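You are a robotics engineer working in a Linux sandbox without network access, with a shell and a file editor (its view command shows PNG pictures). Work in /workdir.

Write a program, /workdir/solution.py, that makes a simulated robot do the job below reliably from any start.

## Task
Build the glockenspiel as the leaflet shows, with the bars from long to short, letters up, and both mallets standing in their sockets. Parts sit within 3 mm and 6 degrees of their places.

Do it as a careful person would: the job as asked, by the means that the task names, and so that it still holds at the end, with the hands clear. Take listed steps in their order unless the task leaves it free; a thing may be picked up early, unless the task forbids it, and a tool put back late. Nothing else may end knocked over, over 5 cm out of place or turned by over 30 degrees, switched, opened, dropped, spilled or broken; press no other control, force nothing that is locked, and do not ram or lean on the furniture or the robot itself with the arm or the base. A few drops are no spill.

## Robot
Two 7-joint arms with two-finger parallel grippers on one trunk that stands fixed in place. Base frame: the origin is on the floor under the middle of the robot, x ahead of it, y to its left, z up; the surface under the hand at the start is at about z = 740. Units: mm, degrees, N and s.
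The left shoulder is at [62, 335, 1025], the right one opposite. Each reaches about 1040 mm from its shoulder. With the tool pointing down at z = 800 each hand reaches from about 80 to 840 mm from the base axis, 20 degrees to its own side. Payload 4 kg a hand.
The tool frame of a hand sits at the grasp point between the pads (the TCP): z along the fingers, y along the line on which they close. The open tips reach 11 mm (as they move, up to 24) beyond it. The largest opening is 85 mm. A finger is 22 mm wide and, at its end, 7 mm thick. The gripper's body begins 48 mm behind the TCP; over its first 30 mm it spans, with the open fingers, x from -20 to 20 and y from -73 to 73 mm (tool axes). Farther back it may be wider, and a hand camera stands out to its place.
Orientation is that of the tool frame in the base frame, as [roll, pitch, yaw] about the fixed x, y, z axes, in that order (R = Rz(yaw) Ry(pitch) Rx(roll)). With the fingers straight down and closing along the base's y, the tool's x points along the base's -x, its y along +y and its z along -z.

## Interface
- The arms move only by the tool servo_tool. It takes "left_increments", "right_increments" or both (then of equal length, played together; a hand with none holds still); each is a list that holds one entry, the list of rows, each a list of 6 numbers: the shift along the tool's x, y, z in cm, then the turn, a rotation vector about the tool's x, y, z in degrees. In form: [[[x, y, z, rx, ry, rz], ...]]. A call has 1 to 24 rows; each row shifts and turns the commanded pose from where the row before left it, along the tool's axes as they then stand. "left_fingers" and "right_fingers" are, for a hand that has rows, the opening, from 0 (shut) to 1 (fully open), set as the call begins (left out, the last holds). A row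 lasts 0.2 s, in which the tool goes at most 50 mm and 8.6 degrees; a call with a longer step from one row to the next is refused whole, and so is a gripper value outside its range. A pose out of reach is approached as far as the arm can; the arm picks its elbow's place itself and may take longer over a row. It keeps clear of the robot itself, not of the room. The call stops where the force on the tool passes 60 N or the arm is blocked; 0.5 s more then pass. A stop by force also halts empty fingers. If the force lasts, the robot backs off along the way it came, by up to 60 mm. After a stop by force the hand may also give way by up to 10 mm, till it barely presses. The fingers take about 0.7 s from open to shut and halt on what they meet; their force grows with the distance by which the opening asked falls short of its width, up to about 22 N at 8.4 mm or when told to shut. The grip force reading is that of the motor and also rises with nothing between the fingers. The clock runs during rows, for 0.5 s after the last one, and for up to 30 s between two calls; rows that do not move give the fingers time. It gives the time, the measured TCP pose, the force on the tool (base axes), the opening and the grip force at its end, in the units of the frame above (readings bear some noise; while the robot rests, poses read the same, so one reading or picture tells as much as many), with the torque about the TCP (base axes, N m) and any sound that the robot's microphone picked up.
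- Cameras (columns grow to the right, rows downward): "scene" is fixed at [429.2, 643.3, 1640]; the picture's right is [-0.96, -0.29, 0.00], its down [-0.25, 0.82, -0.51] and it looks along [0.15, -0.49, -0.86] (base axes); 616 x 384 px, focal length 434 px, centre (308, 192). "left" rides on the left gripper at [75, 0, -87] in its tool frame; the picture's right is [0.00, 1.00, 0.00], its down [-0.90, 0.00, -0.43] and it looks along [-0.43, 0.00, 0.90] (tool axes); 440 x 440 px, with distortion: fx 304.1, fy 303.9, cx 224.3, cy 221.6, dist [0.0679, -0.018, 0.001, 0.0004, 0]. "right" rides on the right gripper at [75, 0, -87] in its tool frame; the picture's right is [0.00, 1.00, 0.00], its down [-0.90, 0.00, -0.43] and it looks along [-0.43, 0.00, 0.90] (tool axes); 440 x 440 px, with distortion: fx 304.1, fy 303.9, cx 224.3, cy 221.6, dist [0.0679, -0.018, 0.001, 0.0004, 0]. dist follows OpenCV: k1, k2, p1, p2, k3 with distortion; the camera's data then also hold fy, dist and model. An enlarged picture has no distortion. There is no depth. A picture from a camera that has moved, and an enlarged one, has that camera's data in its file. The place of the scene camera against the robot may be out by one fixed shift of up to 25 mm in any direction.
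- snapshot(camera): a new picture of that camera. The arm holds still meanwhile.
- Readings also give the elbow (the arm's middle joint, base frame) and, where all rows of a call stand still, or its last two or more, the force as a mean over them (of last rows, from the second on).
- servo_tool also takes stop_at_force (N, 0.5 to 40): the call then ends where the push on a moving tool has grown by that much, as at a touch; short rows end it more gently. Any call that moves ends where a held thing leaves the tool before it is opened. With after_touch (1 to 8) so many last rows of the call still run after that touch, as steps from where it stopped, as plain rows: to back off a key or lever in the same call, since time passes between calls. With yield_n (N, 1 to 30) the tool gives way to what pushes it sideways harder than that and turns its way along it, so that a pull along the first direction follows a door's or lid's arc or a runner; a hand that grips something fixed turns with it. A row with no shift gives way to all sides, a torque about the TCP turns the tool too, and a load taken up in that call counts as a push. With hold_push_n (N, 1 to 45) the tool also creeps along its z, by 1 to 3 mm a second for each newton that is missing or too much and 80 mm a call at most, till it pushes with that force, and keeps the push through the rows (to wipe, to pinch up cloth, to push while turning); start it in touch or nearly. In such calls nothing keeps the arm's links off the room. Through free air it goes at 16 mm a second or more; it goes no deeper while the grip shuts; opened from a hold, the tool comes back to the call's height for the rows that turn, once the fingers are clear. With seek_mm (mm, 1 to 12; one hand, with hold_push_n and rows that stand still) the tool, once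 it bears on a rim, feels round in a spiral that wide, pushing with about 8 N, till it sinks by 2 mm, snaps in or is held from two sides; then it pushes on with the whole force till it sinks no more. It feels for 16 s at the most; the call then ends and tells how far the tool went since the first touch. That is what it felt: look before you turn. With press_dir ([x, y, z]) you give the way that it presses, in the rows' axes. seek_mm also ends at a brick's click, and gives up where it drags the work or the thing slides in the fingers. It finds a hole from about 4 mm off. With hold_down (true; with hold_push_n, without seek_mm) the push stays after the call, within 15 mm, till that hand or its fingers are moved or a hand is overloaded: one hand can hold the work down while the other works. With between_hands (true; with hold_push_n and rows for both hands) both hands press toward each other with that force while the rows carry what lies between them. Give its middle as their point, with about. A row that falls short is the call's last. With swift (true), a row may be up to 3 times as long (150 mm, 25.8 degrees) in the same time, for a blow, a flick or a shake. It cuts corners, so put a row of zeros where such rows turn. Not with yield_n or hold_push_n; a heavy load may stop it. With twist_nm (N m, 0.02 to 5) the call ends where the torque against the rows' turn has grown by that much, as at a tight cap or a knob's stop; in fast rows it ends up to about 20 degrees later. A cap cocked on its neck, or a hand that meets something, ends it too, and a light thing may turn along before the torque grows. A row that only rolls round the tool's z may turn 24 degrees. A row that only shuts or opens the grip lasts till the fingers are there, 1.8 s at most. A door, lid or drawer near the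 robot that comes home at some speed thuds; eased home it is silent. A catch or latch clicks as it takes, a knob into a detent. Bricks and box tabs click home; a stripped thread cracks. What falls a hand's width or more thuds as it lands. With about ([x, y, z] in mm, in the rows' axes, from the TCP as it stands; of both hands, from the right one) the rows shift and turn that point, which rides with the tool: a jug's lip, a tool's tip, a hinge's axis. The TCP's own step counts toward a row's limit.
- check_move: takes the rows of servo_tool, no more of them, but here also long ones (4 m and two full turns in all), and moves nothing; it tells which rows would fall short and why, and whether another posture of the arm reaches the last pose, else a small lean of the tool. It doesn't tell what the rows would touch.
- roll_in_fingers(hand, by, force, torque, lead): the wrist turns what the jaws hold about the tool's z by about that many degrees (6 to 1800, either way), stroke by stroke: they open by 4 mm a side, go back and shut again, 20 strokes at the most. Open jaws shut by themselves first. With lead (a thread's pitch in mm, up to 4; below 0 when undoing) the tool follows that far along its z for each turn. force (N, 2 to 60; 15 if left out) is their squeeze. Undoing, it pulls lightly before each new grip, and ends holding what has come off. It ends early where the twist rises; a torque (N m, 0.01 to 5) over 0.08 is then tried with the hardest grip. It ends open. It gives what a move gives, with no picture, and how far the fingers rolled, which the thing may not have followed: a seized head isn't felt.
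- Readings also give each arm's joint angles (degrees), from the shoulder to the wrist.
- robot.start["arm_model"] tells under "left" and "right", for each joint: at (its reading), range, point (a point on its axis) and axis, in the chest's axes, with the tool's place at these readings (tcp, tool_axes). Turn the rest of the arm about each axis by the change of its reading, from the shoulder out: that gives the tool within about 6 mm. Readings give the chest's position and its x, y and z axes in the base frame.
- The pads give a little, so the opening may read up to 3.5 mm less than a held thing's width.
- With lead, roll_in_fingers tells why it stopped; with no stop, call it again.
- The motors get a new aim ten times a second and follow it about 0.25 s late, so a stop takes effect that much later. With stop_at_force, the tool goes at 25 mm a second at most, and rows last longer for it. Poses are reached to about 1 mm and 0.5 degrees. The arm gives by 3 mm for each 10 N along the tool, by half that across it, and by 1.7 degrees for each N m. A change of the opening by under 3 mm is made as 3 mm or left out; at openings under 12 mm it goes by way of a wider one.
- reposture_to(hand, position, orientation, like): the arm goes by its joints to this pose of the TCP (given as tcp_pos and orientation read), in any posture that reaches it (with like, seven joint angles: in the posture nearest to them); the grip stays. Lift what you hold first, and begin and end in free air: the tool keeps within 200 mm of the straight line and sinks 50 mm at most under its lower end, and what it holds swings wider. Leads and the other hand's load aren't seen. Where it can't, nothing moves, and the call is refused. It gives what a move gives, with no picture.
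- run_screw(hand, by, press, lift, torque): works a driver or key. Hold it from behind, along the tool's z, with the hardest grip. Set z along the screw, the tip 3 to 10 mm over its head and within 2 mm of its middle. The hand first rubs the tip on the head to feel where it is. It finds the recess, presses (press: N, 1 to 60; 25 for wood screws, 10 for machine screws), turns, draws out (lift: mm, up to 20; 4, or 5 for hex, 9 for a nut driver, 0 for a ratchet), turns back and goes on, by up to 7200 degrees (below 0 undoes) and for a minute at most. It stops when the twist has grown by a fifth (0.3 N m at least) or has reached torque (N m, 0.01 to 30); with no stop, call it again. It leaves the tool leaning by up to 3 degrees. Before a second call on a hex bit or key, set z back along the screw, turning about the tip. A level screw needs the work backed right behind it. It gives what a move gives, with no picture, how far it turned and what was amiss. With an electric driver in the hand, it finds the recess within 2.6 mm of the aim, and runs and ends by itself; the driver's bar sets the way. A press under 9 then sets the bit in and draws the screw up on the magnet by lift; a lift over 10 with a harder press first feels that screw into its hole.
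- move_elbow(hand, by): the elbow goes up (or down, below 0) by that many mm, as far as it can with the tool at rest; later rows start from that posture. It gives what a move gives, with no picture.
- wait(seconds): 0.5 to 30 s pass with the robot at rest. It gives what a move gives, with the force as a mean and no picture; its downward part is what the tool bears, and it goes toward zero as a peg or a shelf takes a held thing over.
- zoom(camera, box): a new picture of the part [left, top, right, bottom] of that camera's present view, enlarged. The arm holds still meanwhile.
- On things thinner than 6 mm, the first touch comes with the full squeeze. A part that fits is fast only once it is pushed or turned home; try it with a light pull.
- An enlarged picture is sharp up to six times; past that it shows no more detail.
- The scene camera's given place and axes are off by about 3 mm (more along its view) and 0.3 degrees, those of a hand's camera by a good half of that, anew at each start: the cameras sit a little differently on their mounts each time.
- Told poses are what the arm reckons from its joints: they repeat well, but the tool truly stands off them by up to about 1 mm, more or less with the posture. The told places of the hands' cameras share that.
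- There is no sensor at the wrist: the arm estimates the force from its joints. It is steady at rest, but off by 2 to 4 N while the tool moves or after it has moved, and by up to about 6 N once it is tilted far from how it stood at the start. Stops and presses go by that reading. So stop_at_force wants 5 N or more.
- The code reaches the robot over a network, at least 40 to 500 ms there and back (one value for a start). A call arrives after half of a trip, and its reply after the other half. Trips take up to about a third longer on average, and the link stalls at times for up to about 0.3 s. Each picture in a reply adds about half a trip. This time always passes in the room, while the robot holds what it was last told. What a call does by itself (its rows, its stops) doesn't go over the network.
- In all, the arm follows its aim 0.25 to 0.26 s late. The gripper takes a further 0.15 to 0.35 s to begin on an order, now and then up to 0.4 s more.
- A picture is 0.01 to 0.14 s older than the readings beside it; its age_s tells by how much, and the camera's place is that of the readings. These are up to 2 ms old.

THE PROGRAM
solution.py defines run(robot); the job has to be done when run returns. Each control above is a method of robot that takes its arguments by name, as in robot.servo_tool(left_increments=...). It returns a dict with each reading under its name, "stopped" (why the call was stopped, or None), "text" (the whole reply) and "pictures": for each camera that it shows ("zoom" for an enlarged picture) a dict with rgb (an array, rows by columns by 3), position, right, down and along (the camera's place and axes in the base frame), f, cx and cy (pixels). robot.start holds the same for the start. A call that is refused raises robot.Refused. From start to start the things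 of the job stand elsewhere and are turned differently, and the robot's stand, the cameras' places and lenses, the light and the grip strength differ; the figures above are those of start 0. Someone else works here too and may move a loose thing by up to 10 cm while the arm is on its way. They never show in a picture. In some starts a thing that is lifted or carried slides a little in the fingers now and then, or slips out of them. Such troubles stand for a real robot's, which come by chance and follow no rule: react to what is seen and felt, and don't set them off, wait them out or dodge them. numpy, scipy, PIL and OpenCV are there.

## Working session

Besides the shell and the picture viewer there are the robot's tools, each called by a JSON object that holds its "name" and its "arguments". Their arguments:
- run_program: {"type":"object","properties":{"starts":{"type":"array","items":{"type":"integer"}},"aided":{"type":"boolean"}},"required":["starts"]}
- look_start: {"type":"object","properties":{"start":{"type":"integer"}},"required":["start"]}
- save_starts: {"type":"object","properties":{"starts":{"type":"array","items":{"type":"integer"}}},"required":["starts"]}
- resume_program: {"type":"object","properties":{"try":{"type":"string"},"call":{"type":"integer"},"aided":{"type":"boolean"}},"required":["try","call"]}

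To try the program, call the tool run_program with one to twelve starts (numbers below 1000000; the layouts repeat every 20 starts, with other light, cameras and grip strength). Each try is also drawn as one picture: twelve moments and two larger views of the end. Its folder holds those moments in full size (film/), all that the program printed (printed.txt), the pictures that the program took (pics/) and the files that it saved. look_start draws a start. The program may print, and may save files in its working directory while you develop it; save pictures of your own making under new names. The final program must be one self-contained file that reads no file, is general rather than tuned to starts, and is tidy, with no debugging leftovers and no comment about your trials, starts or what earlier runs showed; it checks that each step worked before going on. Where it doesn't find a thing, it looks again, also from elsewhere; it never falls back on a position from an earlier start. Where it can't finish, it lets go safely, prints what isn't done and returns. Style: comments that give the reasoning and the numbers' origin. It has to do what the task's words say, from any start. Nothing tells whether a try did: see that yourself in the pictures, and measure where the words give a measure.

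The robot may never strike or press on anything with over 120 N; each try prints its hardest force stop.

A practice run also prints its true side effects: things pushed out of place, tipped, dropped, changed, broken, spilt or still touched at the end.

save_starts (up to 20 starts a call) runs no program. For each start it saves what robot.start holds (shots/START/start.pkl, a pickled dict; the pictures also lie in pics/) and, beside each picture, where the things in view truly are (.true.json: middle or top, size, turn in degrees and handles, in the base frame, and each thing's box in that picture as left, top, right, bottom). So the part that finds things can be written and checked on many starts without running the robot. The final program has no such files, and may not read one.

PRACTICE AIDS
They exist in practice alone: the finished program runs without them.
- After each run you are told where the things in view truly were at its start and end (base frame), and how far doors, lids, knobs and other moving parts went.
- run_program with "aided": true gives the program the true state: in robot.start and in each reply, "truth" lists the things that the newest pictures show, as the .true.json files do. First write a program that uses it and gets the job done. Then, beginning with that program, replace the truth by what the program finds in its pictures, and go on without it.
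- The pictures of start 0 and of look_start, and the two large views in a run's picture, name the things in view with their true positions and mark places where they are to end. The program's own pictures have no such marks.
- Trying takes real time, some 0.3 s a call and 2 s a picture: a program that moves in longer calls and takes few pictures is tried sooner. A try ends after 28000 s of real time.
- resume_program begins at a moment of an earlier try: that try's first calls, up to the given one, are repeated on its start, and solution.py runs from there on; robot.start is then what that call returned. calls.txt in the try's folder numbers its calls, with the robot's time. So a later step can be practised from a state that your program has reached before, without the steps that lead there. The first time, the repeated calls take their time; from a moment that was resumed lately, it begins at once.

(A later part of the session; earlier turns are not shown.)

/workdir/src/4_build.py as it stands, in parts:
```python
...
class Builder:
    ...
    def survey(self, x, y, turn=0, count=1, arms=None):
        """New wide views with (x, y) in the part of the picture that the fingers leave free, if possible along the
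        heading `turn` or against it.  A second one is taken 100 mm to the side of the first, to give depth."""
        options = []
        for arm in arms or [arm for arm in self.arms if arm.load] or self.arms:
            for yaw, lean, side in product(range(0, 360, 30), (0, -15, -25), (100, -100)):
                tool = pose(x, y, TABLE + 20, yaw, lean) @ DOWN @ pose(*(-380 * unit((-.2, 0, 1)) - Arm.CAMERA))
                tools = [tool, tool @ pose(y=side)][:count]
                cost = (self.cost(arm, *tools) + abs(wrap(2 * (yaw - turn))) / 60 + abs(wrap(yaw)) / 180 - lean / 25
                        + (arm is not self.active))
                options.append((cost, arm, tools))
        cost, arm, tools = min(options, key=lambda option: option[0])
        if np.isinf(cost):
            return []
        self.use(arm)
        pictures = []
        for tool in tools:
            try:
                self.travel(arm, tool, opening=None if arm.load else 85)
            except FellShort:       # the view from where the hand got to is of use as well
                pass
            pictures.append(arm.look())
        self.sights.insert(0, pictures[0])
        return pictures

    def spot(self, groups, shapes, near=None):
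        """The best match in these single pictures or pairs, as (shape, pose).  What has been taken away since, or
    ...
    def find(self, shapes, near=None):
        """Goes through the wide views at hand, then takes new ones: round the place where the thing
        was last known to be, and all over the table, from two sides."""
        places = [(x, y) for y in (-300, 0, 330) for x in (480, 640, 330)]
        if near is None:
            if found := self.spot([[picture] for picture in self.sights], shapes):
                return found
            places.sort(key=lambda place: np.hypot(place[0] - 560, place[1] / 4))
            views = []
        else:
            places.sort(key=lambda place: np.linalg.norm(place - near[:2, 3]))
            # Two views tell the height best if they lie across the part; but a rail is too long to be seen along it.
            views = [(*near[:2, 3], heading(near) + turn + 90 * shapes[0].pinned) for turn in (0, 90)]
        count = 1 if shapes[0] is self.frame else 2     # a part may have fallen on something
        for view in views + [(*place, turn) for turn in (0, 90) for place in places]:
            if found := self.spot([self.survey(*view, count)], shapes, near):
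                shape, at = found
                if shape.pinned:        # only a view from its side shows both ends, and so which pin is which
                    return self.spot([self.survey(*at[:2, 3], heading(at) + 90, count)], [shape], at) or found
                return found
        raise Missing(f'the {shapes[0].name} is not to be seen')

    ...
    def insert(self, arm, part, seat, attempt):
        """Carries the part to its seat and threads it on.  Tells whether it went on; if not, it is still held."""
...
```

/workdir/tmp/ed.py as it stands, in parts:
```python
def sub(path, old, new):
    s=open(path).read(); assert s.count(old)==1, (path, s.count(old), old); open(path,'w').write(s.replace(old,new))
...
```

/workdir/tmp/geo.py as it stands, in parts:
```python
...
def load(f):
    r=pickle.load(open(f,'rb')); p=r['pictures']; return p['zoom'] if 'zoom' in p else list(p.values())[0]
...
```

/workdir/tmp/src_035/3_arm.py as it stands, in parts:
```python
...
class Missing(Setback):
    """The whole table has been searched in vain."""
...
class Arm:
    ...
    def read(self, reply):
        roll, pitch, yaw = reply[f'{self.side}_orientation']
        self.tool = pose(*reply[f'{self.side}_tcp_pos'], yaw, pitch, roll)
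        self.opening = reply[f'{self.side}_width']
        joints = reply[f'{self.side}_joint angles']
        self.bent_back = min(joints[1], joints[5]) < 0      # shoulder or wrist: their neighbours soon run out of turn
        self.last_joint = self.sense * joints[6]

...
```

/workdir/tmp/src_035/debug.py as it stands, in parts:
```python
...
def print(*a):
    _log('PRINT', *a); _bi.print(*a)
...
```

```bash
cd /workdir && python3 - <<'E'
import json,glob
f=sorted(glob.glob('shots/0/**/*scene*.true.json',recursive=True))[0]
T=json.load(open(f));T=T['things'] if isinstance(T,dict) else T
for t in T:
    if 'mallet' in t['name'] or 'frame' in t['name']: print(t)
E
cat tmp/ed.py; cat src/3_arm.py
```

```text
{'name': 'glockenspiel frame', 'centre': [611.0, 57.0, 763.0], 'size': [306.0, 143.0, 47.0], 'yaw': -40.0, 'tilt': 0, 'foot_top_z': [740.0, 787.0], 'box': [259, 111, 311, 172]}
{'name': 'wooden mallet', 'centre': [586.0, -321.0, 757.0], 'size': [19.0, 19.0, 175.0], 'yaw': -97.0, 'tilt': 90, 'foot_top_z': [746.0, 768.0]}
{'name': 'wooden mallet', 'centre': [580.0, -366.0, 757.0], 'size': [19.0, 19.0, 175.0], 'yaw': -97.0, 'tilt': 90, 'foot_top_z': [746.0, 768.0]}
def sub(path, old, new):
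    s=open(path).read(); assert s.count(old)==1, (path, s.count(old), old); open(path,'w').write(s.replace(old,new))
def between(path, a, b, new):
    s=open(path).read(); i=s.index(a); j=s.index(b,i); open(path,'w').write(s[:i]+new+s[j:])
P,V,A,B,D=['/workdir/src/%s.py'%n for n in('1_parts','2_vision','3_arm','4_build','debug')]
# ---------------------------------------------------------------- moving

DOWN = pose(roll=180)       # a tool that points down on a part, with its camera towards the part's x


class Setback(Exception):
    """A step did not work; the part is looked for and tried again."""


class FellShort(Setback):
    """An arm did not get to a pose."""


class Hindered(Setback):
    """The fingers did not get round a part."""


class Missing(Setback):
    """The whole table has been searched in vain."""


@contextmanager
def tolerated():
    """Reports a setback and goes on."""
    try:
        yield
    except Setback as setback:
        print(setback)


class Arm:
    CAMERA = np.array([75, 0, -87])     # in the tool's axes, from the robot's description
    # Balls (x, y, z, radius) in the tool's axes that stand for knuckles, body, camera and wrist.
    BULK = np.array([(0, 35, -45, 24), (0, -35, -45, 24), (0, 0, -90, 42), (80, 0, -95, 30),
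                     (50, 0, -190, 40), (0, 0, -200, 50), (0, 0, -310, 55)])

    def __init__(self, robot, side):
        self.robot, self.side = robot, side
        model = robot.start['arm_model'][side]
        self.sense = np.sign(model['axis'][6][2])       # the arms are mirror images; the hands point down
        self.read(robot.start)
        self.aim = self.tool            # the commanded pose, from which the rows of each call go on
        joints = np.array([*model['point'], model['tcp']])
        self.shoulder = robot.start['chest position'] + joints[1] @ robot.start['chest axes']
        self.upper, self.fore, self.hand = np.linalg.norm(np.diff(joints[[1, 3, 5, 7]], axis=0), axis=1)
        self.parking = pose(470, np.sign(self.shoulder[1]) * 460, TABLE + 260) @ DOWN    # high up before its shoulder
        self.white = white_point(robot.start['pictures'][side]['rgb'])
        self.mount = np.zeros(3)        # how far the camera is known to sit off its told place, in tool axes
        self.load = None                # (part, its pose in the tool's axes) while one is held

    def read(self, reply):
        roll, pitch, yaw = reply[f'{self.side}_orientation']
        self.tool = pose(*reply[f'{self.side}_tcp_pos'], yaw, pitch, roll)
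        self.opening = reply[f'{self.side}_width']
        joints = reply[f'{self.side}_joint angles']
        self.bent_back = min(joints[1], joints[5]) < 0      # shoulder or wrist: their neighbours soon run out of turn
        self.last_joint = self.sense * joints[6]

    def picture(self, shot):
        shot = dict(shot, position=shot['position'] + self.tool[:3, :3] @ self.mount)
        # The camera's place against the fingers is told to about 2 mm, which would mask a flank of a mallet's shaft.
        slack = 8 if self.load and isinstance(self.load[0], Mallet) else 0
        return Picture(shot, self.white, gripper_solids(self.tool, self.opening + slack))

    def look(self, around=None):
        """A picture from this hand; or only the 80 pixels around a given one, enlarged."""
        if around is None:
            reply = self.robot.snapshot(camera=self.side)
        else:
            u, v = (int(c) for c in np.clip(around, 40, 399))
            reply = self.robot.zoom(camera=self.side, box=[u - 40, v - 40, u + 40, v + 40])
        if f'{self.side}_tcp_pos' in reply:
            self.read(reply)
        return self.picture(reply['pictures'][self.side if around is None else 'zoom'])

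    def lower_camera(self, picture, error):
        """This picture, just taken, shows things too high by `error`.  Corrects it and all later ones."""
        self.mount += self.tool[:3, :3].T @ (0, 0, -error)
        picture.eye -= (0, 0, error)

    def wrist(self, tool):
        return apply(tool, (0, 0, -self.hand)) - self.shoulder

    def bearing(self, tool):
        x, y, _ = self.wrist(tool)
        return np.degrees(np.arctan2(y, x))

    def twist(self, tool, near=0.0):
        """About what the last joint reads at this pose: the hand's heading against the arm's."""
        return near + wrap(heading(tool) - self.bearing(tool) - near)

    def strain(self, tool):
        """How awkward a pose is with the elbow up: 0 is easy, infinite is out of reach."""
        wrist = self.wrist(tool)
        span = np.linalg.norm(wrist)
        spare = self.upper + self.fore - span
        if spare < 14 or span < 255:        # the elbow bends from 2 to 145 degrees; this leaves a margin
            return np.inf
        out = wrist / span
        along = (self.upper ** 2 - self.fore ** 2 + span ** 2) / (2 * span)
        elbow = along * out + np.sqrt(self.upper ** 2 - along ** 2) * unit((0, 0, 1) - out[2] * out)
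        forearm = unit(wrist - elbow)
        bend = np.degrees(np.arccos(forearm @ tool[:3, 2]))
        wrist_axis, elbow_axis = unit(np.cross(forearm, tool[:3, 2])), unit(np.cross((0, 0, 1), out))
        roll = np.degrees(np.arccos(np.clip(wrist_axis @ elbow_axis, -1, 1)))
        if bend > 110 or roll > 115:        # the wrist bends up to 117; more roll means passing its dead centre
            return np.inf
        # Near these limits the arm follows less exactly, or has to swing its elbow aside.
        return (max(0, 45 - spare) / 10 + max(0, 310 - span) / 30 + max(0, 30 - bend) / 10 + max(0, roll - 70) / 20
                + max(0, abs(self.twist(tool)) - 135) / 15 + max(0, 60 - elbow[:2] @ unit(out[:2])) / 30)

    def way(self, a, b, stride, wound):
        """Evenly spaced poses from a to b, turning the way round that keeps the last joint in range."""
        wound = self.twist(a, wound)
        target = self.twist(b, wound)
        if abs(target) > max(190, abs(wound) + 5):      # the joint ends at 175, and the elbow's swing adds some 20
            target = wrap(target)
        swing = target - wound + wrap(self.bearing(b) - self.bearing(a))
        rest = offset(pose(yaw=swing) @ a, b)[3:]
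        count = int(max(np.linalg.norm(b[:3, 3] - a[:3, 3]) / stride, (abs(swing) + np.linalg.norm(rest)) / 8)) + 1
        poses = []
        for t in np.arange(1, count + 1) / count:
            poses.append(pose(yaw=swing * t) @ a @ nudge(np.r_[0, 0, 0, rest * t]))
            poses[-1][:3, 3] = a[:3, 3] + t * (b[:3, 3] - a[:3, 3])
        return poses, target

    def lags(self, aim, give):
        lag = offset(aim, self.tool)
        return np.linalg.norm(lag[:3]) > give or np.linalg.norm(lag[3:]) > 2

    def servo(self, poses, opening=None, **options):
        """One call through these poses.  Gives why it stopped, or None."""
        rows = [(offset(a, b) / (10, 10, 10, 1, 1, 1)).tolist() for a, b in zip([self.aim, *poses], poses)]
        options[f'{self.side}_increments'] = [rows]
        if opening is not None:
            options[f'{self.side}_fingers'] = float(np.clip(opening / 85, 0, 1))
        try:
            reply = self.robot.servo_tool(**options)
        except self.robot.Refused as refusal:
            raise Setback(f'the {self.side} arm refused a move: {refusal}')
        self.read(reply)
        aim = poses[-1]
        give = 10 if 'stop_at_force' in options else 4      # an arm that presses on something lags without failing
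        if not reply['stopped'] and self.lags(aim, give):   # it may not have come to rest yet
            self.read(self.robot.wait(seconds=1))
        if reply['stopped'] or self.lags(aim, give):
            # The robot takes its command back to where the tool got to on the way.
            nearest = min([self.aim, *poses], key=lambda p: np.linalg.norm(offset(p, self.tool) * (1, 1, 1, 5, 5, 5)))
            aim = nearest if np.linalg.norm(offset(nearest, self.tool)[3:]) < .6 else self.tool
            aim = aim.copy()
            aim[:3, 3] = self.tool[:3, 3]
        self.aim = aim
        return reply['stopped']

    def path(self, goals):
        """The poses from the present aim by way of each goal."""
        poses, wound = [self.aim], self.last_joint
        for goal in goals:
            more, wound = self.way(poses[-1], goal, 32 if self.load else 45, wound)
            poses += more
        return poses[1:]

    def passable(self, goals):
        return all(np.isfinite(self.strain(tool)) for tool in self.path(goals))

    def move(self, *goals, opening=None):
        """Through free air, by way of each goal."""
        poses = self.path(goals)
        for rows in np.array_split(np.array(poses), -(-len(poses) // 24)):
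            stopped = self.servo(list(rows), opening)
            self.check_load()
            miss = offset(self.aim, rows[-1])
            if not stopped and 0.01 < np.linalg.norm(miss * (1, 1, 1, 3, 3, 3)) < 20:     # a small miss can be made up
                stopped = self.servo([rows[-1]])
            if stopped or not np.allclose(self.aim, rows[-1]):
                raise FellShort(f'the {self.side} arm fell short of a pose: {stopped or "out of reach"}')
        # After a stop the true command is known only to a millimetre; over many moves the readings tell it.
        self.aim = self.aim @ nudge(.2 * offset(self.aim, self.tool))

    def reposture(self, goal, like=None):
        """By the joints to this pose, into the posture nearest to `like`, or else the plain one with the elbow up."""
        like = like or (self.sense * self.bearing(goal), 10, 0, 100, 0, 70, self.sense * self.twist(goal))
        angles = Rotation.from_matrix(goal[:3, :3]).as_euler('xyz', degrees=True)
        try:
            self.read(self.robot.reposture_to(hand=self.side, position=goal[:3, 3].tolist(),
                                              orientation=angles.tolist(), like=[float(angle) for angle in like]))
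        except self.robot.Refused as refusal:
            raise FellShort(f'the {self.side} arm refused a posture: {refusal}')
        self.aim = self.tool
        self.check_load()

    def follow(self, poses, force=7):
        """Slowly through these poses.  Tells whether something was touched first."""
        for first in range(0, len(poses), 24):
            if self.servo(poses[first:first + 24], stop_at_force=force):
                return True
        return False

    def feel(self, goal, stride, force=7):
        return self.follow(self.way(self.aim, goal, stride, self.last_joint)[0], force)

    def creep(self, goal, points):
        """Comes down the last 4 mm to the goal in short steps and steers out the joints' sticking (up to
        1 mm), so that the given points of the load stand true.  Gives the correction, in base axes."""
        wanted, trim = apply(goal, points), np.eye(4)
        middle, arms = pose(*wanted.mean(0)), (wanted - wanted.mean(0))[:, :2]
        for height in (4, 2, 0, 0, 0):
            if self.follow([trim @ raised(goal, height)]):
                self.check_load()
                raise Setback('something is in the way')
            errors = (wanted - apply(self.tool, points))[:, :2]
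            if height == 0 and np.linalg.norm(errors, axis=1).max() < .55:      # the joints slip in steps of twice that
                break
            turn = np.degrees((arms[:, 0] * errors[:, 1] - arms[:, 1] * errors[:, 0]).sum() / ((arms ** 2).sum() + 1))
            trim = middle @ pose(*.5 * errors.mean(0), 0, yaw=.5 * turn) @ np.linalg.inv(middle) @ trim
        return trim

    def grip(self, opening):
        self.servo([self.aim], opening)

    def check_load(self):
        if self.load and self.opening < self.load[0].width / 2:
            part, self.load = self.load[0], None
            raise Setback(f'the {part.name} slipped out of the fingers')
```

```bash
cd /workdir && cp -r src tmp/src_036 && python3 - <<'E'
exec(open('tmp/ed.py').read())
sub(B,"        self.sights.insert(0, pictures[0])\n","        self.sights[:0] = pictures\n")
sub(B,"""                return found
        raise Missing(""","""                return found
        if found := self.spot([[picture] for picture in self.sights], shapes, near):    # glare may spoil one of a pair
            return found
        raise Missing(""")
E
./build.sh dev; awk 'length>120' src/[1-4]*.py; grep -n "sights" src/4_build.py
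```

```text
48:        self.sights = [arm.picture(robot.start['pictures'][arm.side]) for arm in self.arms]  # wide views, newest first
148:        self.sights[:0] = pictures
186:            if found := self.spot([[picture] for picture in self.sights], shapes):
201:        if found := self.spot([[picture] for picture in self.sights], shapes, near):    # glare may spoil one of a pair
257:            return (self.cost(arm, squared(at) @ place @ hold) - 10 * self.sights[0].has_room(at @ place)
321:        for sight in self.sights:
461:        picture = self.sights[0]
560:                self.homes = [home for home in self.homes if not self.sights[0].shows_clutter(part, home, itself)]
768:        for picture, shape in product(self.sights, (Rail(), Bar(0), Bar(4), Bar(6))):     # the rails and the back row
```

```bash
cd /workdir && python3 - <<'E'
exec(open('tmp/ed.py').read())
sub(B,"""        for view in views + [(*place, turn) for turn in (0, 90) for place in places]:
            if found := self.spot([self.survey(*view, count)], shapes, near):
""","""        singles = []
        for view in views + [(*place, turn) for turn in (0, 90) for place in places]:
            pictures = self.survey(*view, count)
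            singles += [[picture] for picture in pictures]
            if found := self.spot([pictures], shapes, near):
""")
sub(B,"""        if found := self.spot([[picture] for picture in self.sights], shapes, near):    # glare may spoil one of a pair
""","""        if found := self.spot(singles, shapes, near):       # glare may have washed it out in one view of each pair
""")
E
./build.sh dev; awk 'length>120' src/[1-4]*.py; sed -n 180,208p src/4_build.py
```

```text
    def find(self, shapes, near=None):
        """Goes through the wide views at hand, then takes new ones: round the place where the thing
        was last known to be, and all over the table, from two sides."""
        places = [(x, y) for y in (-300, 0, 330) for x in (480, 640, 330)]
        if near is None:
            if found := self.spot([[picture] for picture in self.sights], shapes):
                return found
            places.sort(key=lambda place: np.hypot(place[0] - 560, place[1] / 4))
            views = []
        else:
            places.sort(key=lambda place: np.linalg.norm(place - near[:2, 3]))
            # Two views tell the height best if they lie across the part; but a rail is too long to be seen along it.
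            views = [(*near[:2, 3], heading(near) + turn + 90 * shapes[0].pinned) for turn in (0, 90)]
        count = 1 if shapes[0] is self.frame else 2     # a part may have fallen on something
        singles = []
        for view in views + [(*place, turn) for turn in (0, 90) for place in places]:
            pictures = self.survey(*view, count)
            singles += [[picture] for picture in pictures]
            if found := self.spot([pictures], shapes, near):
                shape, at = found
                if shape.pinned:        # only a view from its side shows both ends, and so which pin is which
                    return self.spot([self.survey(*at[:2, 3], heading(at) + 90, count)], [shape], at) or found
                return found
        if found := self.spot(singles, shapes, near):       # glare may have washed it out in one view of each pair
            return found
        raise Missing(f'the {shapes[0].name} is not to be seen')

    def find_frame(self):
```

{"name": "run_program", "arguments": {"starts": [64,65,66,67,68,69,70,71,72,73,74,75]}}

```text
start 64: the program ran to its end; ended at 607 s after 378 calls; force stops 0; side effects: none; picture: runs/037_start64/film.png
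truly, at the start (base frame, mm): glockenspiel frame middle [607.0, -65.0, 763.0], turned 4.0 degrees; pin rail middle [647.0, -274.0, 768.0], turned 5.0 degrees; pin rail middle [606.0, -359.0, 768.0], turned -7.0 degrees; long red chime bar middle [670.0, 265.0, 756.0], turned -92.0 degrees; long orange chime bar middle [506.0, 271.0, 756.0], turned -92.0 degrees; long yellow chime bar middle [537.0, -247.0, 756.0], turned -97.0 degrees; long green chime bar middle [503.0, 171.0, 756.0], turned -92.0 degrees; teal chime bar middle [674.0, 365.0, 756.0], turned -92.0 degrees; blue chime bar middle [510.0, 371.0, 756.0], turned -92.0 degrees; purple chime bar middle [667.0, 165.0, 756.0], turned -92.0 degrees; short red chime bar middle [505.0, 221.0, 756.0], turned -92.0 degrees; short orange chime bar middle [672.0, 315.0, 756.0], turned -92.0 degrees; short yellow chime bar middle [508.0, 321.0, 756.0], turned -92.0 degrees; short green chime bar middle [669.0, 215.0, 756.0], turned -92.0 degrees; wooden mallet middle [598.0, -411.0, 757.0], turned -97.0 degrees; wooden mallet middle [592.0, -455.0, 757.0], turned -97.0 degrees
truly, at the end (base frame, mm): glockenspiel frame middle [607.0, -65.0, 763.0], turned 4.0 degrees; pin rail middle [607.0, -59.0, 784.0], turned 0.0 degrees; pin rail middle [611.0, -117.0, 784.0], turned 7.0 degrees; long red chime bar middle [487.0, -96.0, 786.0], turned 4.0 degrees; long orange chime bar middle [511.0, -94.0, 786.0], turned 4.0 degrees; long yellow chime bar middle [536.0, -92.0, 786.0], turned 4.0 degrees; long green chime bar middle [560.0, -91.0, 786.0], turned 4.0 degrees; teal chime bar middle [585.0, -90.0, 786.0], turned 4.0 degrees; blue chime bar middle [609.0, -88.0, 786.0], turned 4.0 degrees; purple chime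 bar middle [633.0, -86.0, 786.0], turned 4.0 degrees; short red chime bar middle [658.0, -85.0, 786.0], turned 4.0 degrees; short orange chime bar middle [682.0, -84.0, 786.0], turned 4.0 degrees; short yellow chime bar middle [707.0, -82.0, 786.0], turned 4.0 degrees; short green chime bar middle [731.0, -80.0, 786.0], turned 4.0 degrees; wooden mallet middle [691.0, -4.0, 834.0], turned -121.0 degrees; wooden mallet middle [733.0, -2.0, 834.0], turned -105.0 degrees
The glockenspiel is built.

start 65: the program ran to its end; ended at 669 s after 376 calls; force stops 0; side effects: none; picture: runs/037_start65/film.png
truly, at the start (base frame, mm): glockenspiel frame middle [504.0, 58.0, 763.0], turned 55.0 degrees; pin rail middle [501.0, -211.0, 768.0], turned -2.0 degrees; pin rail middle [499.0, -261.0, 768.0], turned -2.0 degrees; long red chime bar middle [588.0, 372.0, 756.0], turned -91.0 degrees; long orange chime bar middle [424.0, 375.0, 756.0], turned -91.0 degrees; long yellow chime bar middle [422.0, -155.0, 756.0], turned -92.0 degrees; long green chime bar middle [422.0, 275.0, 756.0], turned -91.0 degrees; teal chime bar middle [590.0, 472.0, 756.0], turned -91.0 degrees; blue chime bar middle [426.0, 475.0, 756.0], turned -91.0 degrees; purple chime bar middle [586.0, 272.0, 756.0], turned -91.0 degrees; short red chime bar middle [423.0, 325.0, 756.0], turned -91.0 degrees; short orange chime bar middle [589.0, 422.0, 756.0], turned -91.0 degrees; short yellow chime bar middle [425.0, 425.0, 756.0], turned -91.0 degrees; short green chime bar middle [587.0, 322.0, 756.0], turned -91.0 degrees; wooden mallet middle [494.0, -313.0, 757.0], turned -93.0 degrees; wooden mallet middle [492.0, -358.0, 757.0], turned -93.0 degrees
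truly, at the end (base frame, mm): glockenspiel frame middle [506.0, 56.0, 763.0], turned 54.0 degrees; pin rail middle [548.0, 26.0, 784.0], turned 58.0 degrees; pin rail middle [501.0, 60.0, 784.0], turned 51.0 degrees; blue chime bar middle [525.0, 42.0, 786.0], turned 55.0 degrees; purple chime bar middle [539.0, 63.0, 786.0], turned 54.0 degrees; short red chime bar middle [553.0, 83.0, 786.0], turned 55.0 degrees; short orange chime bar middle [568.0, 103.0, 786.0], turned 55.0 degrees; short yellow chime bar middle [582.0, 123.0, 786.0], turned 55.0 degrees; short green chime bar middle [595.0, 143.0, 786.0], turned 55.0 degrees; wooden mallet middle [537.0, 193.0, 834.0], turned 36.0 degrees; wooden mallet middle [512.0, 156.0, 834.0], turned 36.0 degrees; closet door middle [377.0, -666.0, 1056.0], slid to 880.0 (shut 0.0, open 880.0); chime bar board middle [506.0, 374.0, 747.0], turned -91.0 degrees; rail and mallet board middle [499.0, -258.0, 748.0], turned -92.0 degrees
truly, parts that move: closet door slides from 0 (shut) to 880 (open) mm: 880 at the start, 880 to 880 on the way, 880 at the end
The glockenspiel is built.

start 66: the program ran to its end; ended at 578 s after 377 calls; force stops 0; side effects: none; picture: runs/037_start66/film.png
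truly, at the start (base frame, mm): glockenspiel frame middle [494.0, 103.0, 763.0], turned 14.0 degrees; pin rail middle [507.0, -204.0, 768.0], turned -3.0 degrees; pin rail middle [504.0, -254.0, 768.0], turned -3.0 degrees; long red chime bar middle [574.0, 370.0, 756.0], turned -89.0 degrees; long orange chime bar middle [410.0, 367.0, 756.0], turned -89.0 degrees; long yellow chime bar middle [428.0, -147.0, 756.0], turned -93.0 degrees; long green chime bar middle [412.0, 267.0, 756.0], turned -89.0 degrees; teal chime bar middle [573.0, 470.0, 756.0], turned -89.0 degrees; blue chime bar middle [409.0, 467.0, 756.0], turned -89.0 degrees; purple chime bar middle [575.0, 270.0, 756.0], turned -89.0 degrees; short red chime bar middle [411.0, 317.0, 756.0], turned -89.0 degrees; short orange chime bar middle [573.0, 420.0, 756.0], turned -89.0 degrees; short yellow chime bar middle [409.0, 417.0, 756.0], turned -89.0 degrees; short green chime bar middle [575.0, 320.0, 756.0], turned -89.0 degrees; wooden mallet middle [498.0, -306.0, 757.0], turned -93.0 degrees; wooden mallet middle [495.0, -351.0, 757.0], turned -93.0 degrees
truly, at the end (base frame, mm): glockenspiel frame middle [492.0, 103.0, 763.0], turned 13.0 degrees; pin rail middle [504.0, 52.0, 784.0], turned 17.0 degrees; pin rail middle [490.0, 109.0, 784.0], turned 10.0 degrees; long red chime bar middle [378.0, 52.0, 786.0], turned 14.0 degrees; long orange chime bar middle [402.0, 58.0, 786.0], turned 13.0 degrees; long yellow chime bar middle [425.0, 63.0, 786.0], turned 13.0 degrees; long green chime bar middle [449.0, 69.0, 786.0], turned 14.0 degrees; teal chime bar middle [473.0, 74.0, 786.0], turned 13.0 degrees; blue chime bar middle [497.0, 81.0, 786.0], turned 14.0 degrees; purple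 chime bar middle [521.0, 86.0, 786.0], turned 14.0 degrees; short red chime bar middle [545.0, 92.0, 786.0], turned 14.0 degrees; short orange chime bar middle [568.0, 97.0, 786.0], turned 14.0 degrees; short yellow chime bar middle [592.0, 104.0, 786.0], turned 14.0 degrees; short green chime bar middle [616.0, 109.0, 786.0], turned 14.0 degrees; wooden mallet middle [605.0, 187.0, 834.0], turned -50.0 degrees; wooden mallet middle [562.0, 178.0, 834.0], turned -97.0 degrees
the mallet slipped out of the fingers
The glockenspiel is built.

start 67: the program ran to its end; ended at 637 s after 367 calls; force stops 0; side effects: none; picture: runs/037_start67/film.png
truly, at the start (base frame, mm): glockenspiel frame middle [504.0, -47.0, 763.0], turned -36.0 degrees; pin rail middle [468.0, -329.0, 768.0], turned -7.0 degrees; pin rail middle [498.0, -373.0, 768.0], turned -8.0 degrees; long red chime bar middle [598.0, 271.0, 756.0], turned -90.0 degrees; long orange chime bar middle [434.0, 271.0, 756.0], turned -90.0 degrees; long yellow chime bar middle [430.0, -260.0, 756.0], turned -98.0 degrees; long green chime bar middle [434.0, 171.0, 756.0], turned -90.0 degrees; teal chime bar middle [598.0, 371.0, 756.0], turned -90.0 degrees; blue chime bar middle [434.0, 371.0, 756.0], turned -90.0 degrees; purple chime bar middle [598.0, 171.0, 756.0], turned -90.0 degrees; short red chime bar middle [434.0, 221.0, 756.0], turned -90.0 degrees; short orange chime bar middle [598.0, 321.0, 756.0], turned -90.0 degrees; short yellow chime bar middle [434.0, 321.0, 756.0], turned -90.0 degrees; short green chime bar middle [598.0, 221.0, 756.0], turned -90.0 degrees; wooden mallet middle [488.0, -424.0, 757.0], turned -98.0 degrees; wooden mallet middle [482.0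, -469.0, 757.0], turned -98.0 degrees
truly, at the end (base frame, mm): glockenspiel frame middle [505.0, -48.0, 763.0], turned -36.0 degrees; pin rail middle [475.0, -90.0, 784.0], turned 147.0 degrees; pin rail middle [509.0, -43.0, 784.0], turned 141.0 degrees; long red chime bar middle [393.0, 5.0, 786.0], turned -36.0 degrees; long orange chime bar middle [413.0, -9.0, 786.0], turned -36.0 degrees; long yellow chime bar middle [432.0, -23.0, 786.0], turned -35.0 degrees; long green chime bar middle [453.0, -37.0, 786.0], turned -36.0 degrees; teal chime bar middle [472.0, -52.0, 786.0], turned -36.0 degrees; blue chime bar middle [492.0, -66.0, 786.0], turned -36.0 degrees; purple chime bar middle [512.0, -81.0, 786.0], turned -36.0 degrees; short red chime bar middle [532.0, -95.0, 786.0], turned -35.0 degrees; short orange chime bar middle [552.0, -109.0, 786.0], turned -36.0 degrees; short yellow chime bar middle [572.0, -123.0, 786.0], turned -35.0 degrees; short green chime bar middle [592.0, -138.0, 786.0], turned -36.0 degrees; wooden mallet middle [643.0, -79.0, 834.0], turned 21.0 degrees; wooden mallet middle [604.0, -53.0, 834.0], turned 20.0 degrees
The glockenspiel is built.

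start 68: the program ran to its end; ended at 764 s after 369 calls; force stops 0; side effects: none; picture: runs/037_start68/film.png
truly, at the start (base frame, mm): glockenspiel frame middle [457.0, 106.0, 763.0], turned 77.0 degrees; pin rail middle [535.0, -161.0, 768.0], turned -1.0 degrees; pin rail middle [534.0, -211.0, 768.0], turned -1.0 degrees; long red chime bar middle [587.0, 419.0, 756.0], turned -90.0 degrees; long orange chime bar middle [423.0, 419.0, 756.0], turned -90.0 degrees; long yellow chime bar middle [454.0, -106.0, 756.0], turned -91.0 degrees; long green chime bar middle [423.0, 319.0, 756.0], turned -90.0 degrees; teal chime bar middle [587.0, 519.0, 756.0], turned -90.0 degrees; blue chime bar middle [423.0, 519.0, 756.0], turned -90.0 degrees; purple chime bar middle [587.0, 319.0, 756.0], turned -90.0 degrees; short red chime bar middle [423.0, 369.0, 756.0], turned -90.0 degrees; short orange chime bar middle [587.0, 469.0, 756.0], turned -90.0 degrees; short yellow chime bar middle [423.0, 469.0, 756.0], turned -90.0 degrees; short green chime bar middle [587.0, 369.0, 756.0], turned -90.0 degrees; wooden mallet middle [530.0, -264.0, 757.0], turned -91.0 degrees; wooden mallet middle [528.0, -309.0, 757.0], turned -91.0 degrees
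truly, at the end (base frame, mm): glockenspiel frame middle [458.0, 106.0, 763.0], turned 77.0 degrees; pin rail middle [452.0, 107.0, 784.0], turned 73.0 degrees; pin rail middle [508.0, 94.0, 784.0], turned 80.0 degrees; long red chime bar middle [452.0, -18.0, 786.0], turned 78.0 degrees; long orange chime bar middle [458.0, 5.0, 786.0], turned 77.0 degrees; long yellow chime bar middle [464.0, 29.0, 786.0], turned 77.0 degrees; long green chime bar middle [469.0, 53.0, 786.0], turned 77.0 degrees; teal chime bar middle [475.0, 76.0, 786.0], turned 77.0 degrees; blue chime bar middle [480.0, 101.0, 786.0], turned 77.0 degrees; purple chime bar middle [486.0, 125.0, 786.0], turned 77.0 degrees; short red chime bar middle [491.0, 149.0, 786.0], turned 76.0 degrees; short orange chime bar middle [498.0, 172.0, 786.0], turned 77.0 degrees; short yellow chime bar middle [503.0, 196.0, 786.0], turned 77.0 degrees; short green chime bar middle [509.0, 220.0, 786.0], turned 77.0 degrees; wooden mallet middle [434.0, 246.0, 834.0], turned 43.0 degrees; wooden mallet middle [421.0, 202.0, 834.0], turned 43.0 degrees
The glockenspiel is built.

start 69: the program ran to its end; ended at 645 s after 380 calls; force stops 0; side effects: none; picture: runs/037_start69/film.png
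truly, at the start (base frame, mm): glockenspiel frame middle [394.0, -106.0, 763.0], turned 179.0 degrees; pin rail middle [401.0, -317.0, 768.0], turned 3.0 degrees; pin rail middle [403.0, -367.0, 768.0], turned 3.0 degrees; long red chime bar middle [500.0, 264.0, 756.0], turned -89.0 degrees; long orange chime bar middle [336.0, 259.0, 756.0], turned -89.0 degrees; long yellow chime bar middle [317.0, -268.0, 756.0], turned -87.0 degrees; long green chime bar middle [338.0, 160.0, 756.0], turned -89.0 degrees; teal chime bar middle [497.0, 364.0, 756.0], turned -89.0 degrees; blue chime bar middle [333.0, 359.0, 756.0], turned -89.0 degrees; purple chime bar middle [502.0, 164.0, 756.0], turned -89.0 degrees; short red chime bar middle [337.0, 209.0, 756.0], turned -89.0 degrees; short orange chime bar middle [498.0, 314.0, 756.0], turned -89.0 degrees; short yellow chime bar middle [334.0, 309.0, 756.0], turned -89.0 degrees; short green chime bar middle [501.0, 214.0, 756.0], turned -89.0 degrees; wooden mallet middle [403.0, -420.0, 757.0], turned -87.0 degrees; wooden mallet middle [405.0, -465.0, 757.0], turned -87.0 degrees
truly, at the end (base frame, mm): glockenspiel frame middle [393.0, -106.0, 763.0], turned 179.0 degrees; pin rail middle [393.0, -112.0, 784.0], turned -5.0 degrees; pin rail middle [394.0, -54.0, 784.0], turned 2.0 degrees; long red chime bar middle [516.0, -87.0, 786.0], turned 179.0 degrees; long orange chime bar middle [491.0, -86.0, 786.0], turned 178.0 degrees; long yellow chime bar middle [467.0, -85.0, 786.0], turned 178.0 degrees; long green chime bar middle [442.0, -85.0, 786.0], turned 179.0 degrees; teal chime bar middle [418.0, -85.0, 786.0], turned 179.0 degrees; blue chime bar middle [394.0, -84.0, 786.0], turned 179.0 degrees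; purple chime bar middle [369.0, -83.0, 786.0], turned 179.0 degrees; short red chime bar middle [344.0, -82.0, 786.0], turned 178.0 degrees; short orange chime bar middle [321.0, -82.0, 786.0], turned 179.0 degrees; short yellow chime bar middle [296.0, -82.0, 786.0], turned 179.0 degrees; short green chime bar middle [271.0, -81.0, 786.0], turned 179.0 degrees; wooden mallet middle [259.0, -158.0, 834.0], turned 37.0 degrees; wooden mallet middle [305.0, -161.0, 834.0], turned 24.0 degrees
The glockenspiel is built.

start 70: the program ran to its end; ended at 841 s after 391 calls; force stops 0; side effects: none; picture: runs/037_start70/film.png
truly, at the start (base frame, mm): glockenspiel frame middle [499.0, -63.0, 763.0], turned 96.0 degrees; pin rail middle [428.0, -324.0, 768.0], turned 1.0 degrees; pin rail middle [429.0, -374.0, 768.0], turned 1.0 degrees; long red chime bar middle [545.0, 261.0, 756.0], turned -88.0 degrees; long orange chime bar middle [381.0, 256.0, 756.0], turned -88.0 degrees; long yellow chime bar middle [345.0, -273.0, 756.0], turned -89.0 degrees; long green chime bar middle [384.0, 156.0, 756.0], turned -88.0 degrees; teal chime bar middle [541.0, 361.0, 756.0], turned -88.0 degrees; blue chime bar middle [378.0, 356.0, 756.0], turned -88.0 degrees; purple chime bar middle [548.0, 161.0, 756.0], turned -88.0 degrees; short red chime bar middle [382.0, 206.0, 756.0], turned -88.0 degrees; short orange chime bar middle [543.0, 311.0, 756.0], turned -88.0 degrees; short yellow chime bar middle [379.0, 306.0, 756.0], turned -88.0 degrees; short green chime bar middle [546.0, 211.0, 756.0], turned -88.0 degrees; wooden mallet middle [427.0, -426.0, 757.0], turned -89.0 degrees; wooden mallet middle [428.0, -471.0, 757.0], turned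 -89.0 degrees
truly, at the end (base frame, mm): glockenspiel frame middle [499.0, -62.0, 763.0], turned 96.0 degrees; pin rail middle [551.0, -56.0, 784.0], turned 100.0 degrees; pin rail middle [493.0, -62.0, 784.0], turned 93.0 degrees; long red chime bar middle [536.0, -181.0, 786.0], turned 96.0 degrees; blue chime bar middle [522.0, -60.0, 786.0], turned 96.0 degrees; purple chime bar middle [519.0, -35.0, 786.0], turned 96.0 degrees; short red chime bar middle [516.0, -10.0, 786.0], turned 97.0 degrees; short orange chime bar middle [514.0, 14.0, 786.0], turned 96.0 degrees; short yellow chime bar middle [511.0, 38.0, 786.0], turned 96.0 degrees; short green chime bar middle [508.0, 63.0, 786.0], turned 96.0 degrees; wooden mallet middle [431.0, 60.0, 834.0], turned 47.0 degrees; wooden mallet middle [434.0, 19.0, 834.0], turned 36.0 degrees; rail and mallet board middle [429.0, -369.0, 748.0], turned -89.0 degrees; chime bar board middle [463.0, 259.0, 747.0], turned -88.0 degrees; closet door middle [327.0, -766.0, 1056.0], slid to 880.0 (shut 0.0, open 880.0)
truly, parts that move: closet door slides from 0 (shut) to 880 (open) mm: 880 at the start, 880 to 880 on the way, 880 at the end
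The glockenspiel is built.

start 71: the program ran to its end; ended at 952 s after 447 calls; force stops 0; side effects: none; picture: runs/037_start71/film.png
truly, at the start (base frame, mm): glockenspiel frame middle [437.0, 47.0, 763.0], turned 120.0 degrees; pin rail middle [484.0, -219.0, 768.0], turned 176.0 degrees; pin rail middle [436.0, -273.0, 768.0], turned 0.0 degrees; long red chime bar middle [537.0, 368.0, 756.0], turned -93.0 degrees; long orange chime bar middle [373.0, 376.0, 756.0], turned -93.0 degrees; long yellow chime bar middle [355.0, -169.0, 756.0], turned -90.0 degrees; long green chime bar middle [368.0, 276.0, 756.0], turned -93.0 degrees; teal chime bar middle [542.0, 468.0, 756.0], turned -93.0 degrees; blue chime bar middle [378.0, 476.0, 756.0], turned -93.0 degrees; purple chime bar middle [532.0, 268.0, 756.0], turned -93.0 degrees; short red chime bar middle [371.0, 326.0, 756.0], turned -93.0 degrees; short orange chime bar middle [539.0, 418.0, 756.0], turned -93.0 degrees; short yellow chime bar middle [376.0, 426.0, 756.0], turned -93.0 degrees; short green chime bar middle [534.0, 318.0, 756.0], turned -93.0 degrees; wooden mallet middle [433.0, -325.0, 757.0], turned -90.0 degrees; wooden mallet middle [433.0, -370.0, 757.0], turned -90.0 degrees
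truly, at the end (base frame, mm): glockenspiel frame middle [437.0, 49.0, 763.0], turned 120.0 degrees; pin rail middle [482.0, 74.0, 784.0], turned 123.0 degrees; pin rail middle [432.0, 46.0, 784.0], turned 117.0 degrees; long orange chime bar middle [507.0, -25.0, 786.0], turned 120.0 degrees; long yellow chime bar middle [494.0, -4.0, 786.0], turned 120.0 degrees; long green chime bar middle [482.0, 18.0, 786.0], turned 120.0 degrees; teal chime bar middle [470.0, 39.0, 786.0], turned 120.0 degrees; blue chime bar middle [457.0, 60.0, 786.0], turned 120.0 degrees; purple chime bar middle [445.0, 81.0, 786.0], turned 120.0 degrees; short red chime bar middle [432.0, 102.0, 786.0], turned 120.0 degrees; short orange chime bar middle [421.0, 124.0, 786.0], turned 120.0 degrees; short yellow chime bar middle [408.0, 145.0, 786.0], turned 120.0 degrees; short green chime bar middle [396.0, 166.0, 786.0], turned 120.0 degrees; wooden mallet middle [345.0, 95.0, 834.0], turned 57.0 degrees; wooden mallet middle [323.0, 132.0, 834.0], turned 57.0 degrees; closet door middle [327.0, -666.0, 1056.0], slid to 880.0 (shut 0.0, open 880.0)
truly, parts that move: closet door slides from 0 (shut) to 880 (open) mm: 880 at the start, 880 to 880 on the way, 880 at the end
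the 95 mm red bar slipped out of the fingers
The glockenspiel is built.

start 72: the program ran to its end; ended at 745 s after 382 calls; force stops 0; side effects: none; picture: runs/037_start72/film.png
truly, at the start (base frame, mm): glockenspiel frame middle [501.0, -58.0, 763.0], turned -2.0 degrees; pin rail middle [515.0, -313.0, 768.0], turned 3.0 degrees; pin rail middle [518.0, -363.0, 768.0], turned 3.0 degrees; long red chime bar middle [570.0, 260.0, 756.0], turned -93.0 degrees; long orange chime bar middle [407.0, 268.0, 756.0], turned -93.0 degrees; long yellow chime bar middle [431.0, -265.0, 756.0], turned -87.0 degrees; long green chime bar middle [401.0, 168.0, 756.0], turned -93.0 degrees; teal chime bar middle [575.0, 360.0, 756.0], turned -93.0 degrees; blue chime bar middle [412.0, 368.0, 756.0], turned -93.0 degrees; purple chime bar middle [565.0, 160.0, 756.0], turned -93.0 degrees; short red chime bar middle [404.0, 218.0, 756.0], turned -93.0 degrees; short orange chime bar middle [573.0, 310.0, 756.0], turned -93.0 degrees; short yellow chime bar middle [409.0, 318.0, 756.0], turned -93.0 degrees; short green chime bar middle [568.0, 210.0, 756.0], turned -93.0 degrees; wooden mallet middle [519.0, -416.0, 757.0], turned -87.0 degrees; wooden mallet middle [521.0, -460.0, 757.0], turned -87.0 degrees
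truly, at the end (base frame, mm): glockenspiel frame middle [502.0, -58.0, 763.0], turned -2.0 degrees; pin rail middle [502.0, -52.0, 784.0], turned -5.0 degrees; pin rail middle [500.0, -110.0, 784.0], turned 1.0 degrees; long red chime bar middle [378.0, -77.0, 786.0], turned -2.0 degrees; long orange chime bar middle [403.0, -78.0, 786.0], turned -2.0 degrees; long yellow chime bar middle [427.0, -78.0, 786.0], turned -2.0 degrees; long green chime bar middle [452.0, -79.0, 786.0], turned -2.0 degrees; teal chime bar middle [476.0, -80.0, 786.0], turned -2.0 degrees; blue chime bar middle [501.0, -82.0, 786.0], turned -2.0 degrees; purple chime bar middle [526.0, -82.0, 786.0], turned -2.0 degrees; short red chime bar middle [550.0, -83.0, 786.0], turned -2.0 degrees; short orange chime bar middle [574.0, -84.0, 786.0], turned -2.0 degrees; short yellow chime bar middle [599.0, -85.0, 786.0], turned -2.0 degrees; short green chime bar middle [624.0, -85.0, 786.0], turned -2.0 degrees; wooden mallet middle [635.0, -9.0, 834.0], turned 25.0 degrees; wooden mallet middle [590.0, -8.0, 834.0], turned -143.0 degrees
the mallet slipped out of the fingers
The glockenspiel is built.

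start 73: the program ran to its end; ended at 718 s after 417 calls; force stops 0; side effects: none; picture: runs/037_start73/film.png
truly, at the start (base frame, mm): glockenspiel frame middle [374.0, -63.0, 763.0], turned -121.0 degrees; pin rail middle [383.0, -325.0, 768.0], turned 0.0 degrees; pin rail middle [383.0, -375.0, 768.0], turned 0.0 degrees; long red chime bar middle [476.0, 269.0, 756.0], turned -87.0 degrees; long orange chime bar middle [312.0, 259.0, 756.0], turned -87.0 degrees; long yellow chime bar middle [301.0, -273.0, 756.0], turned -90.0 degrees; long green chime bar middle [318.0, 159.0, 756.0], turned -87.0 degrees; teal chime bar middle [470.0, 368.0, 756.0], turned -87.0 degrees; blue chime bar middle [306.0, 359.0, 756.0], turned -87.0 degrees; purple chime bar middle [482.0, 169.0, 756.0], turned -87.0 degrees; short red chime bar middle [315.0, 209.0, 756.0], turned -87.0 degrees; short orange chime bar middle [473.0, 319.0, 756.0], turned -87.0 degrees; short yellow chime bar middle [309.0, 309.0, 756.0], turned -87.0 degrees; short green chime bar middle [479.0, 219.0, 756.0], turned -87.0 degrees; wooden mallet middle [381.0, -428.0, 757.0], turned -90.0 degrees; wooden mallet middle [381.0, -473.0, 757.0], turned -90.0 degrees
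truly, at the end (base frame, mm): glockenspiel frame middle [376.0, -64.0, 763.0], turned -121.0 degrees; pin rail middle [382.0, -67.0, 784.0], turned 55.0 degrees; pin rail middle [332.0, -37.0, 784.0], turned 62.0 degrees; long red chime bar middle [421.0, 52.0, 786.0], turned -121.0 degrees; long orange chime bar middle [408.0, 32.0, 786.0], turned -122.0 degrees; long yellow chime bar middle [395.0, 12.0, 786.0], turned -121.0 degrees; long green chime bar middle [382.0, -10.0, 786.0], turned -121.0 degrees; teal chime bar middle [370.0, -31.0, 786.0], turned -121.0 degrees; blue chime bar middle [357.0, -51.0, 786.0], turned -121.0 degrees; purple chime bar middle [344.0, -73.0, 786.0], turned -122.0 degrees; short red chime bar middle [332.0, -93.0, 786.0], turned -122.0 degrees; short orange chime bar middle [319.0, -115.0, 786.0], turned -122.0 degrees; short yellow chime bar middle [305.0, -136.0, 786.0], turned -121.0 degrees; short green chime bar middle [294.0, -157.0, 786.0], turned -121.0 degrees; wooden mallet middle [377.0, -164.0, 834.0], turned 10.0 degrees; wooden mallet middle [354.0, -202.0, 834.0], turned 10.0 degrees
The glockenspiel is built.

start 74: the program ran to its end; ended at 722 s after 392 calls; force stops 0; side effects: none; picture: runs/037_start74/film.png
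truly, at the start (base frame, mm): glockenspiel frame middle [633.0, -32.0, 763.0], turned -169.0 degrees; pin rail middle [629.0, -211.0, 747.0], turned 3.0 degrees; pin rail middle [629.0, -360.0, 768.0], turned 4.0 degrees; long red chime bar middle [687.0, 265.0, 756.0], turned -90.0 degrees; long orange chime bar middle [523.0, 265.0, 756.0], turned -90.0 degrees; long yellow chime bar middle [540.0, -263.0, 756.0], turned -86.0 degrees; long green chime bar middle [523.0, 165.0, 756.0], turned -90.0 degrees; teal chime bar middle [687.0, 365.0, 756.0], turned -90.0 degrees; blue chime bar middle [523.0, 365.0, 756.0], turned -90.0 degrees; purple chime bar middle [687.0, 165.0, 756.0], turned -90.0 degrees; short red chime bar middle [523.0, 215.0, 756.0], turned -90.0 degrees; short orange chime bar middle [687.0, 315.0, 756.0], turned -90.0 degrees; short yellow chime bar middle [523.0, 315.0, 756.0], turned -90.0 degrees; short green chime bar middle [687.0, 215.0, 756.0], turned -90.0 degrees; wooden mallet middle [630.0, -412.0, 757.0], turned -86.0 degrees; wooden mallet middle [633.0, -457.0, 757.0], turned -86.0 degrees
truly, at the end (base frame, mm): glockenspiel frame middle [632.0, -32.0, 763.0], turned -169.0 degrees; pin rail middle [623.0, 19.0, 784.0], turned -166.0 degrees; pin rail middle [634.0, -38.0, 784.0], turned 8.0 degrees; long red chime bar middle [749.0, 13.0, 786.0], turned -169.0 degrees; long orange chime bar middle [724.0, 9.0, 786.0], turned -169.0 degrees; long yellow chime bar middle [701.0, 4.0, 786.0], turned -169.0 degrees; long green chime bar middle [677.0, -1.0, 786.0], turned -169.0 degrees; teal chime bar middle [652.0, -6.0, 786.0], turned -169.0 degrees; blue chime bar middle [629.0, -10.0, 786.0], turned -169.0 degrees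; purple chime bar middle [604.0, -15.0, 786.0], turned -169.0 degrees; short red chime bar middle [580.0, -19.0, 786.0], turned -169.0 degrees; short orange chime bar middle [556.0, -23.0, 786.0], turned -169.0 degrees; short yellow chime bar middle [532.0, -29.0, 786.0], turned -169.0 degrees; short green chime bar middle [508.0, -33.0, 786.0], turned -169.0 degrees; wooden mallet middle [514.0, -112.0, 834.0], turned -144.0 degrees; wooden mallet middle [557.0, -104.0, 834.0], turned -143.0 degrees
truly, parts that move: closet door slides from 0 (shut) to 880 (open) mm: 880 at the start, 880 to 880 on the way, 880 at the end
something is in the way of the fingers at the fallen pin rail
The glockenspiel is built.

start 75: the program ran to its end; ended at 633 s after 377 calls; force stops 0; side effects: none; picture: runs/037_start75/film.png
truly, at the start (base frame, mm): glockenspiel frame middle [572.0, -10.0, 763.0], turned -180.0 degrees; pin rail middle [550.0, -256.0, 768.0], turned 11.0 degrees; pin rail middle [560.0, -305.0, 768.0], turned 11.0 degrees; long red chime bar middle [648.0, 314.0, 756.0], turned -91.0 degrees; long orange chime bar middle [484.0, 318.0, 756.0], turned -91.0 degrees; long yellow chime bar middle [460.0, -219.0, 756.0], turned -79.0 degrees; long green chime bar middle [482.0, 218.0, 756.0], turned -91.0 degrees; teal chime bar middle [651.0, 414.0, 756.0], turned -91.0 degrees; blue chime bar middle [487.0, 418.0, 756.0], turned -91.0 degrees; purple chime bar middle [646.0, 214.0, 756.0], turned -91.0 degrees; short red chime bar middle [483.0, 268.0, 756.0], turned -91.0 degrees; short orange chime bar middle [649.0, 364.0, 756.0], turned -91.0 degrees; short yellow chime bar middle [486.0, 368.0, 756.0], turned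 -91.0 degrees; short green chime bar middle [647.0, 264.0, 756.0], turned -91.0 degrees; wooden mallet middle [566.0, -357.0, 757.0], turned -80.0 degrees; wooden mallet middle [575.0, -402.0, 757.0], turned -80.0 degrees
truly, at the end (base frame, mm): glockenspiel frame middle [573.0, -9.0, 763.0], turned -180.0 degrees; pin rail middle [573.0, -16.0, 784.0], turned -3.0 degrees; pin rail middle [573.0, 42.0, 784.0], turned 4.0 degrees; long yellow chime bar middle [646.0, 14.0, 786.0], turned -179.0 degrees; long green chime bar middle [622.0, 13.0, 786.0], turned -180.0 degrees; blue chime bar middle [573.0, 13.0, 786.0], turned -179.0 degrees; purple chime bar middle [548.0, 13.0, 786.0], turned -180.0 degrees; short red chime bar middle [525.0, 13.0, 786.0], turned -179.0 degrees; short orange chime bar middle [500.0, 12.0, 786.0], turned -180.0 degrees; short yellow chime bar middle [475.0, 12.0, 786.0], turned -180.0 degrees; short green chime bar middle [451.0, 13.0, 786.0], turned -180.0 degrees; wooden mallet middle [442.0, -64.0, 834.0], turned -138.0 degrees; wooden mallet middle [487.0, -66.0, 834.0], turned -138.0 degrees; closet door middle [427.0, -716.0, 1056.0], slid to 880.0 (shut 0.0, open 880.0); chime bar board middle [566.0, 316.0, 747.0], turned -91.0 degrees; rail and mallet board middle [559.0, -303.0, 748.0], turned -79.0 degrees
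truly, parts that move: closet door slides from 0 (shut) to 880 (open) mm: 880 at the start, 880 to 880 on the way, 880 at the end
the pin rail is not to be made out in the fingers
the pin rail slipped out of the fingers
The glockenspiel is built.
```

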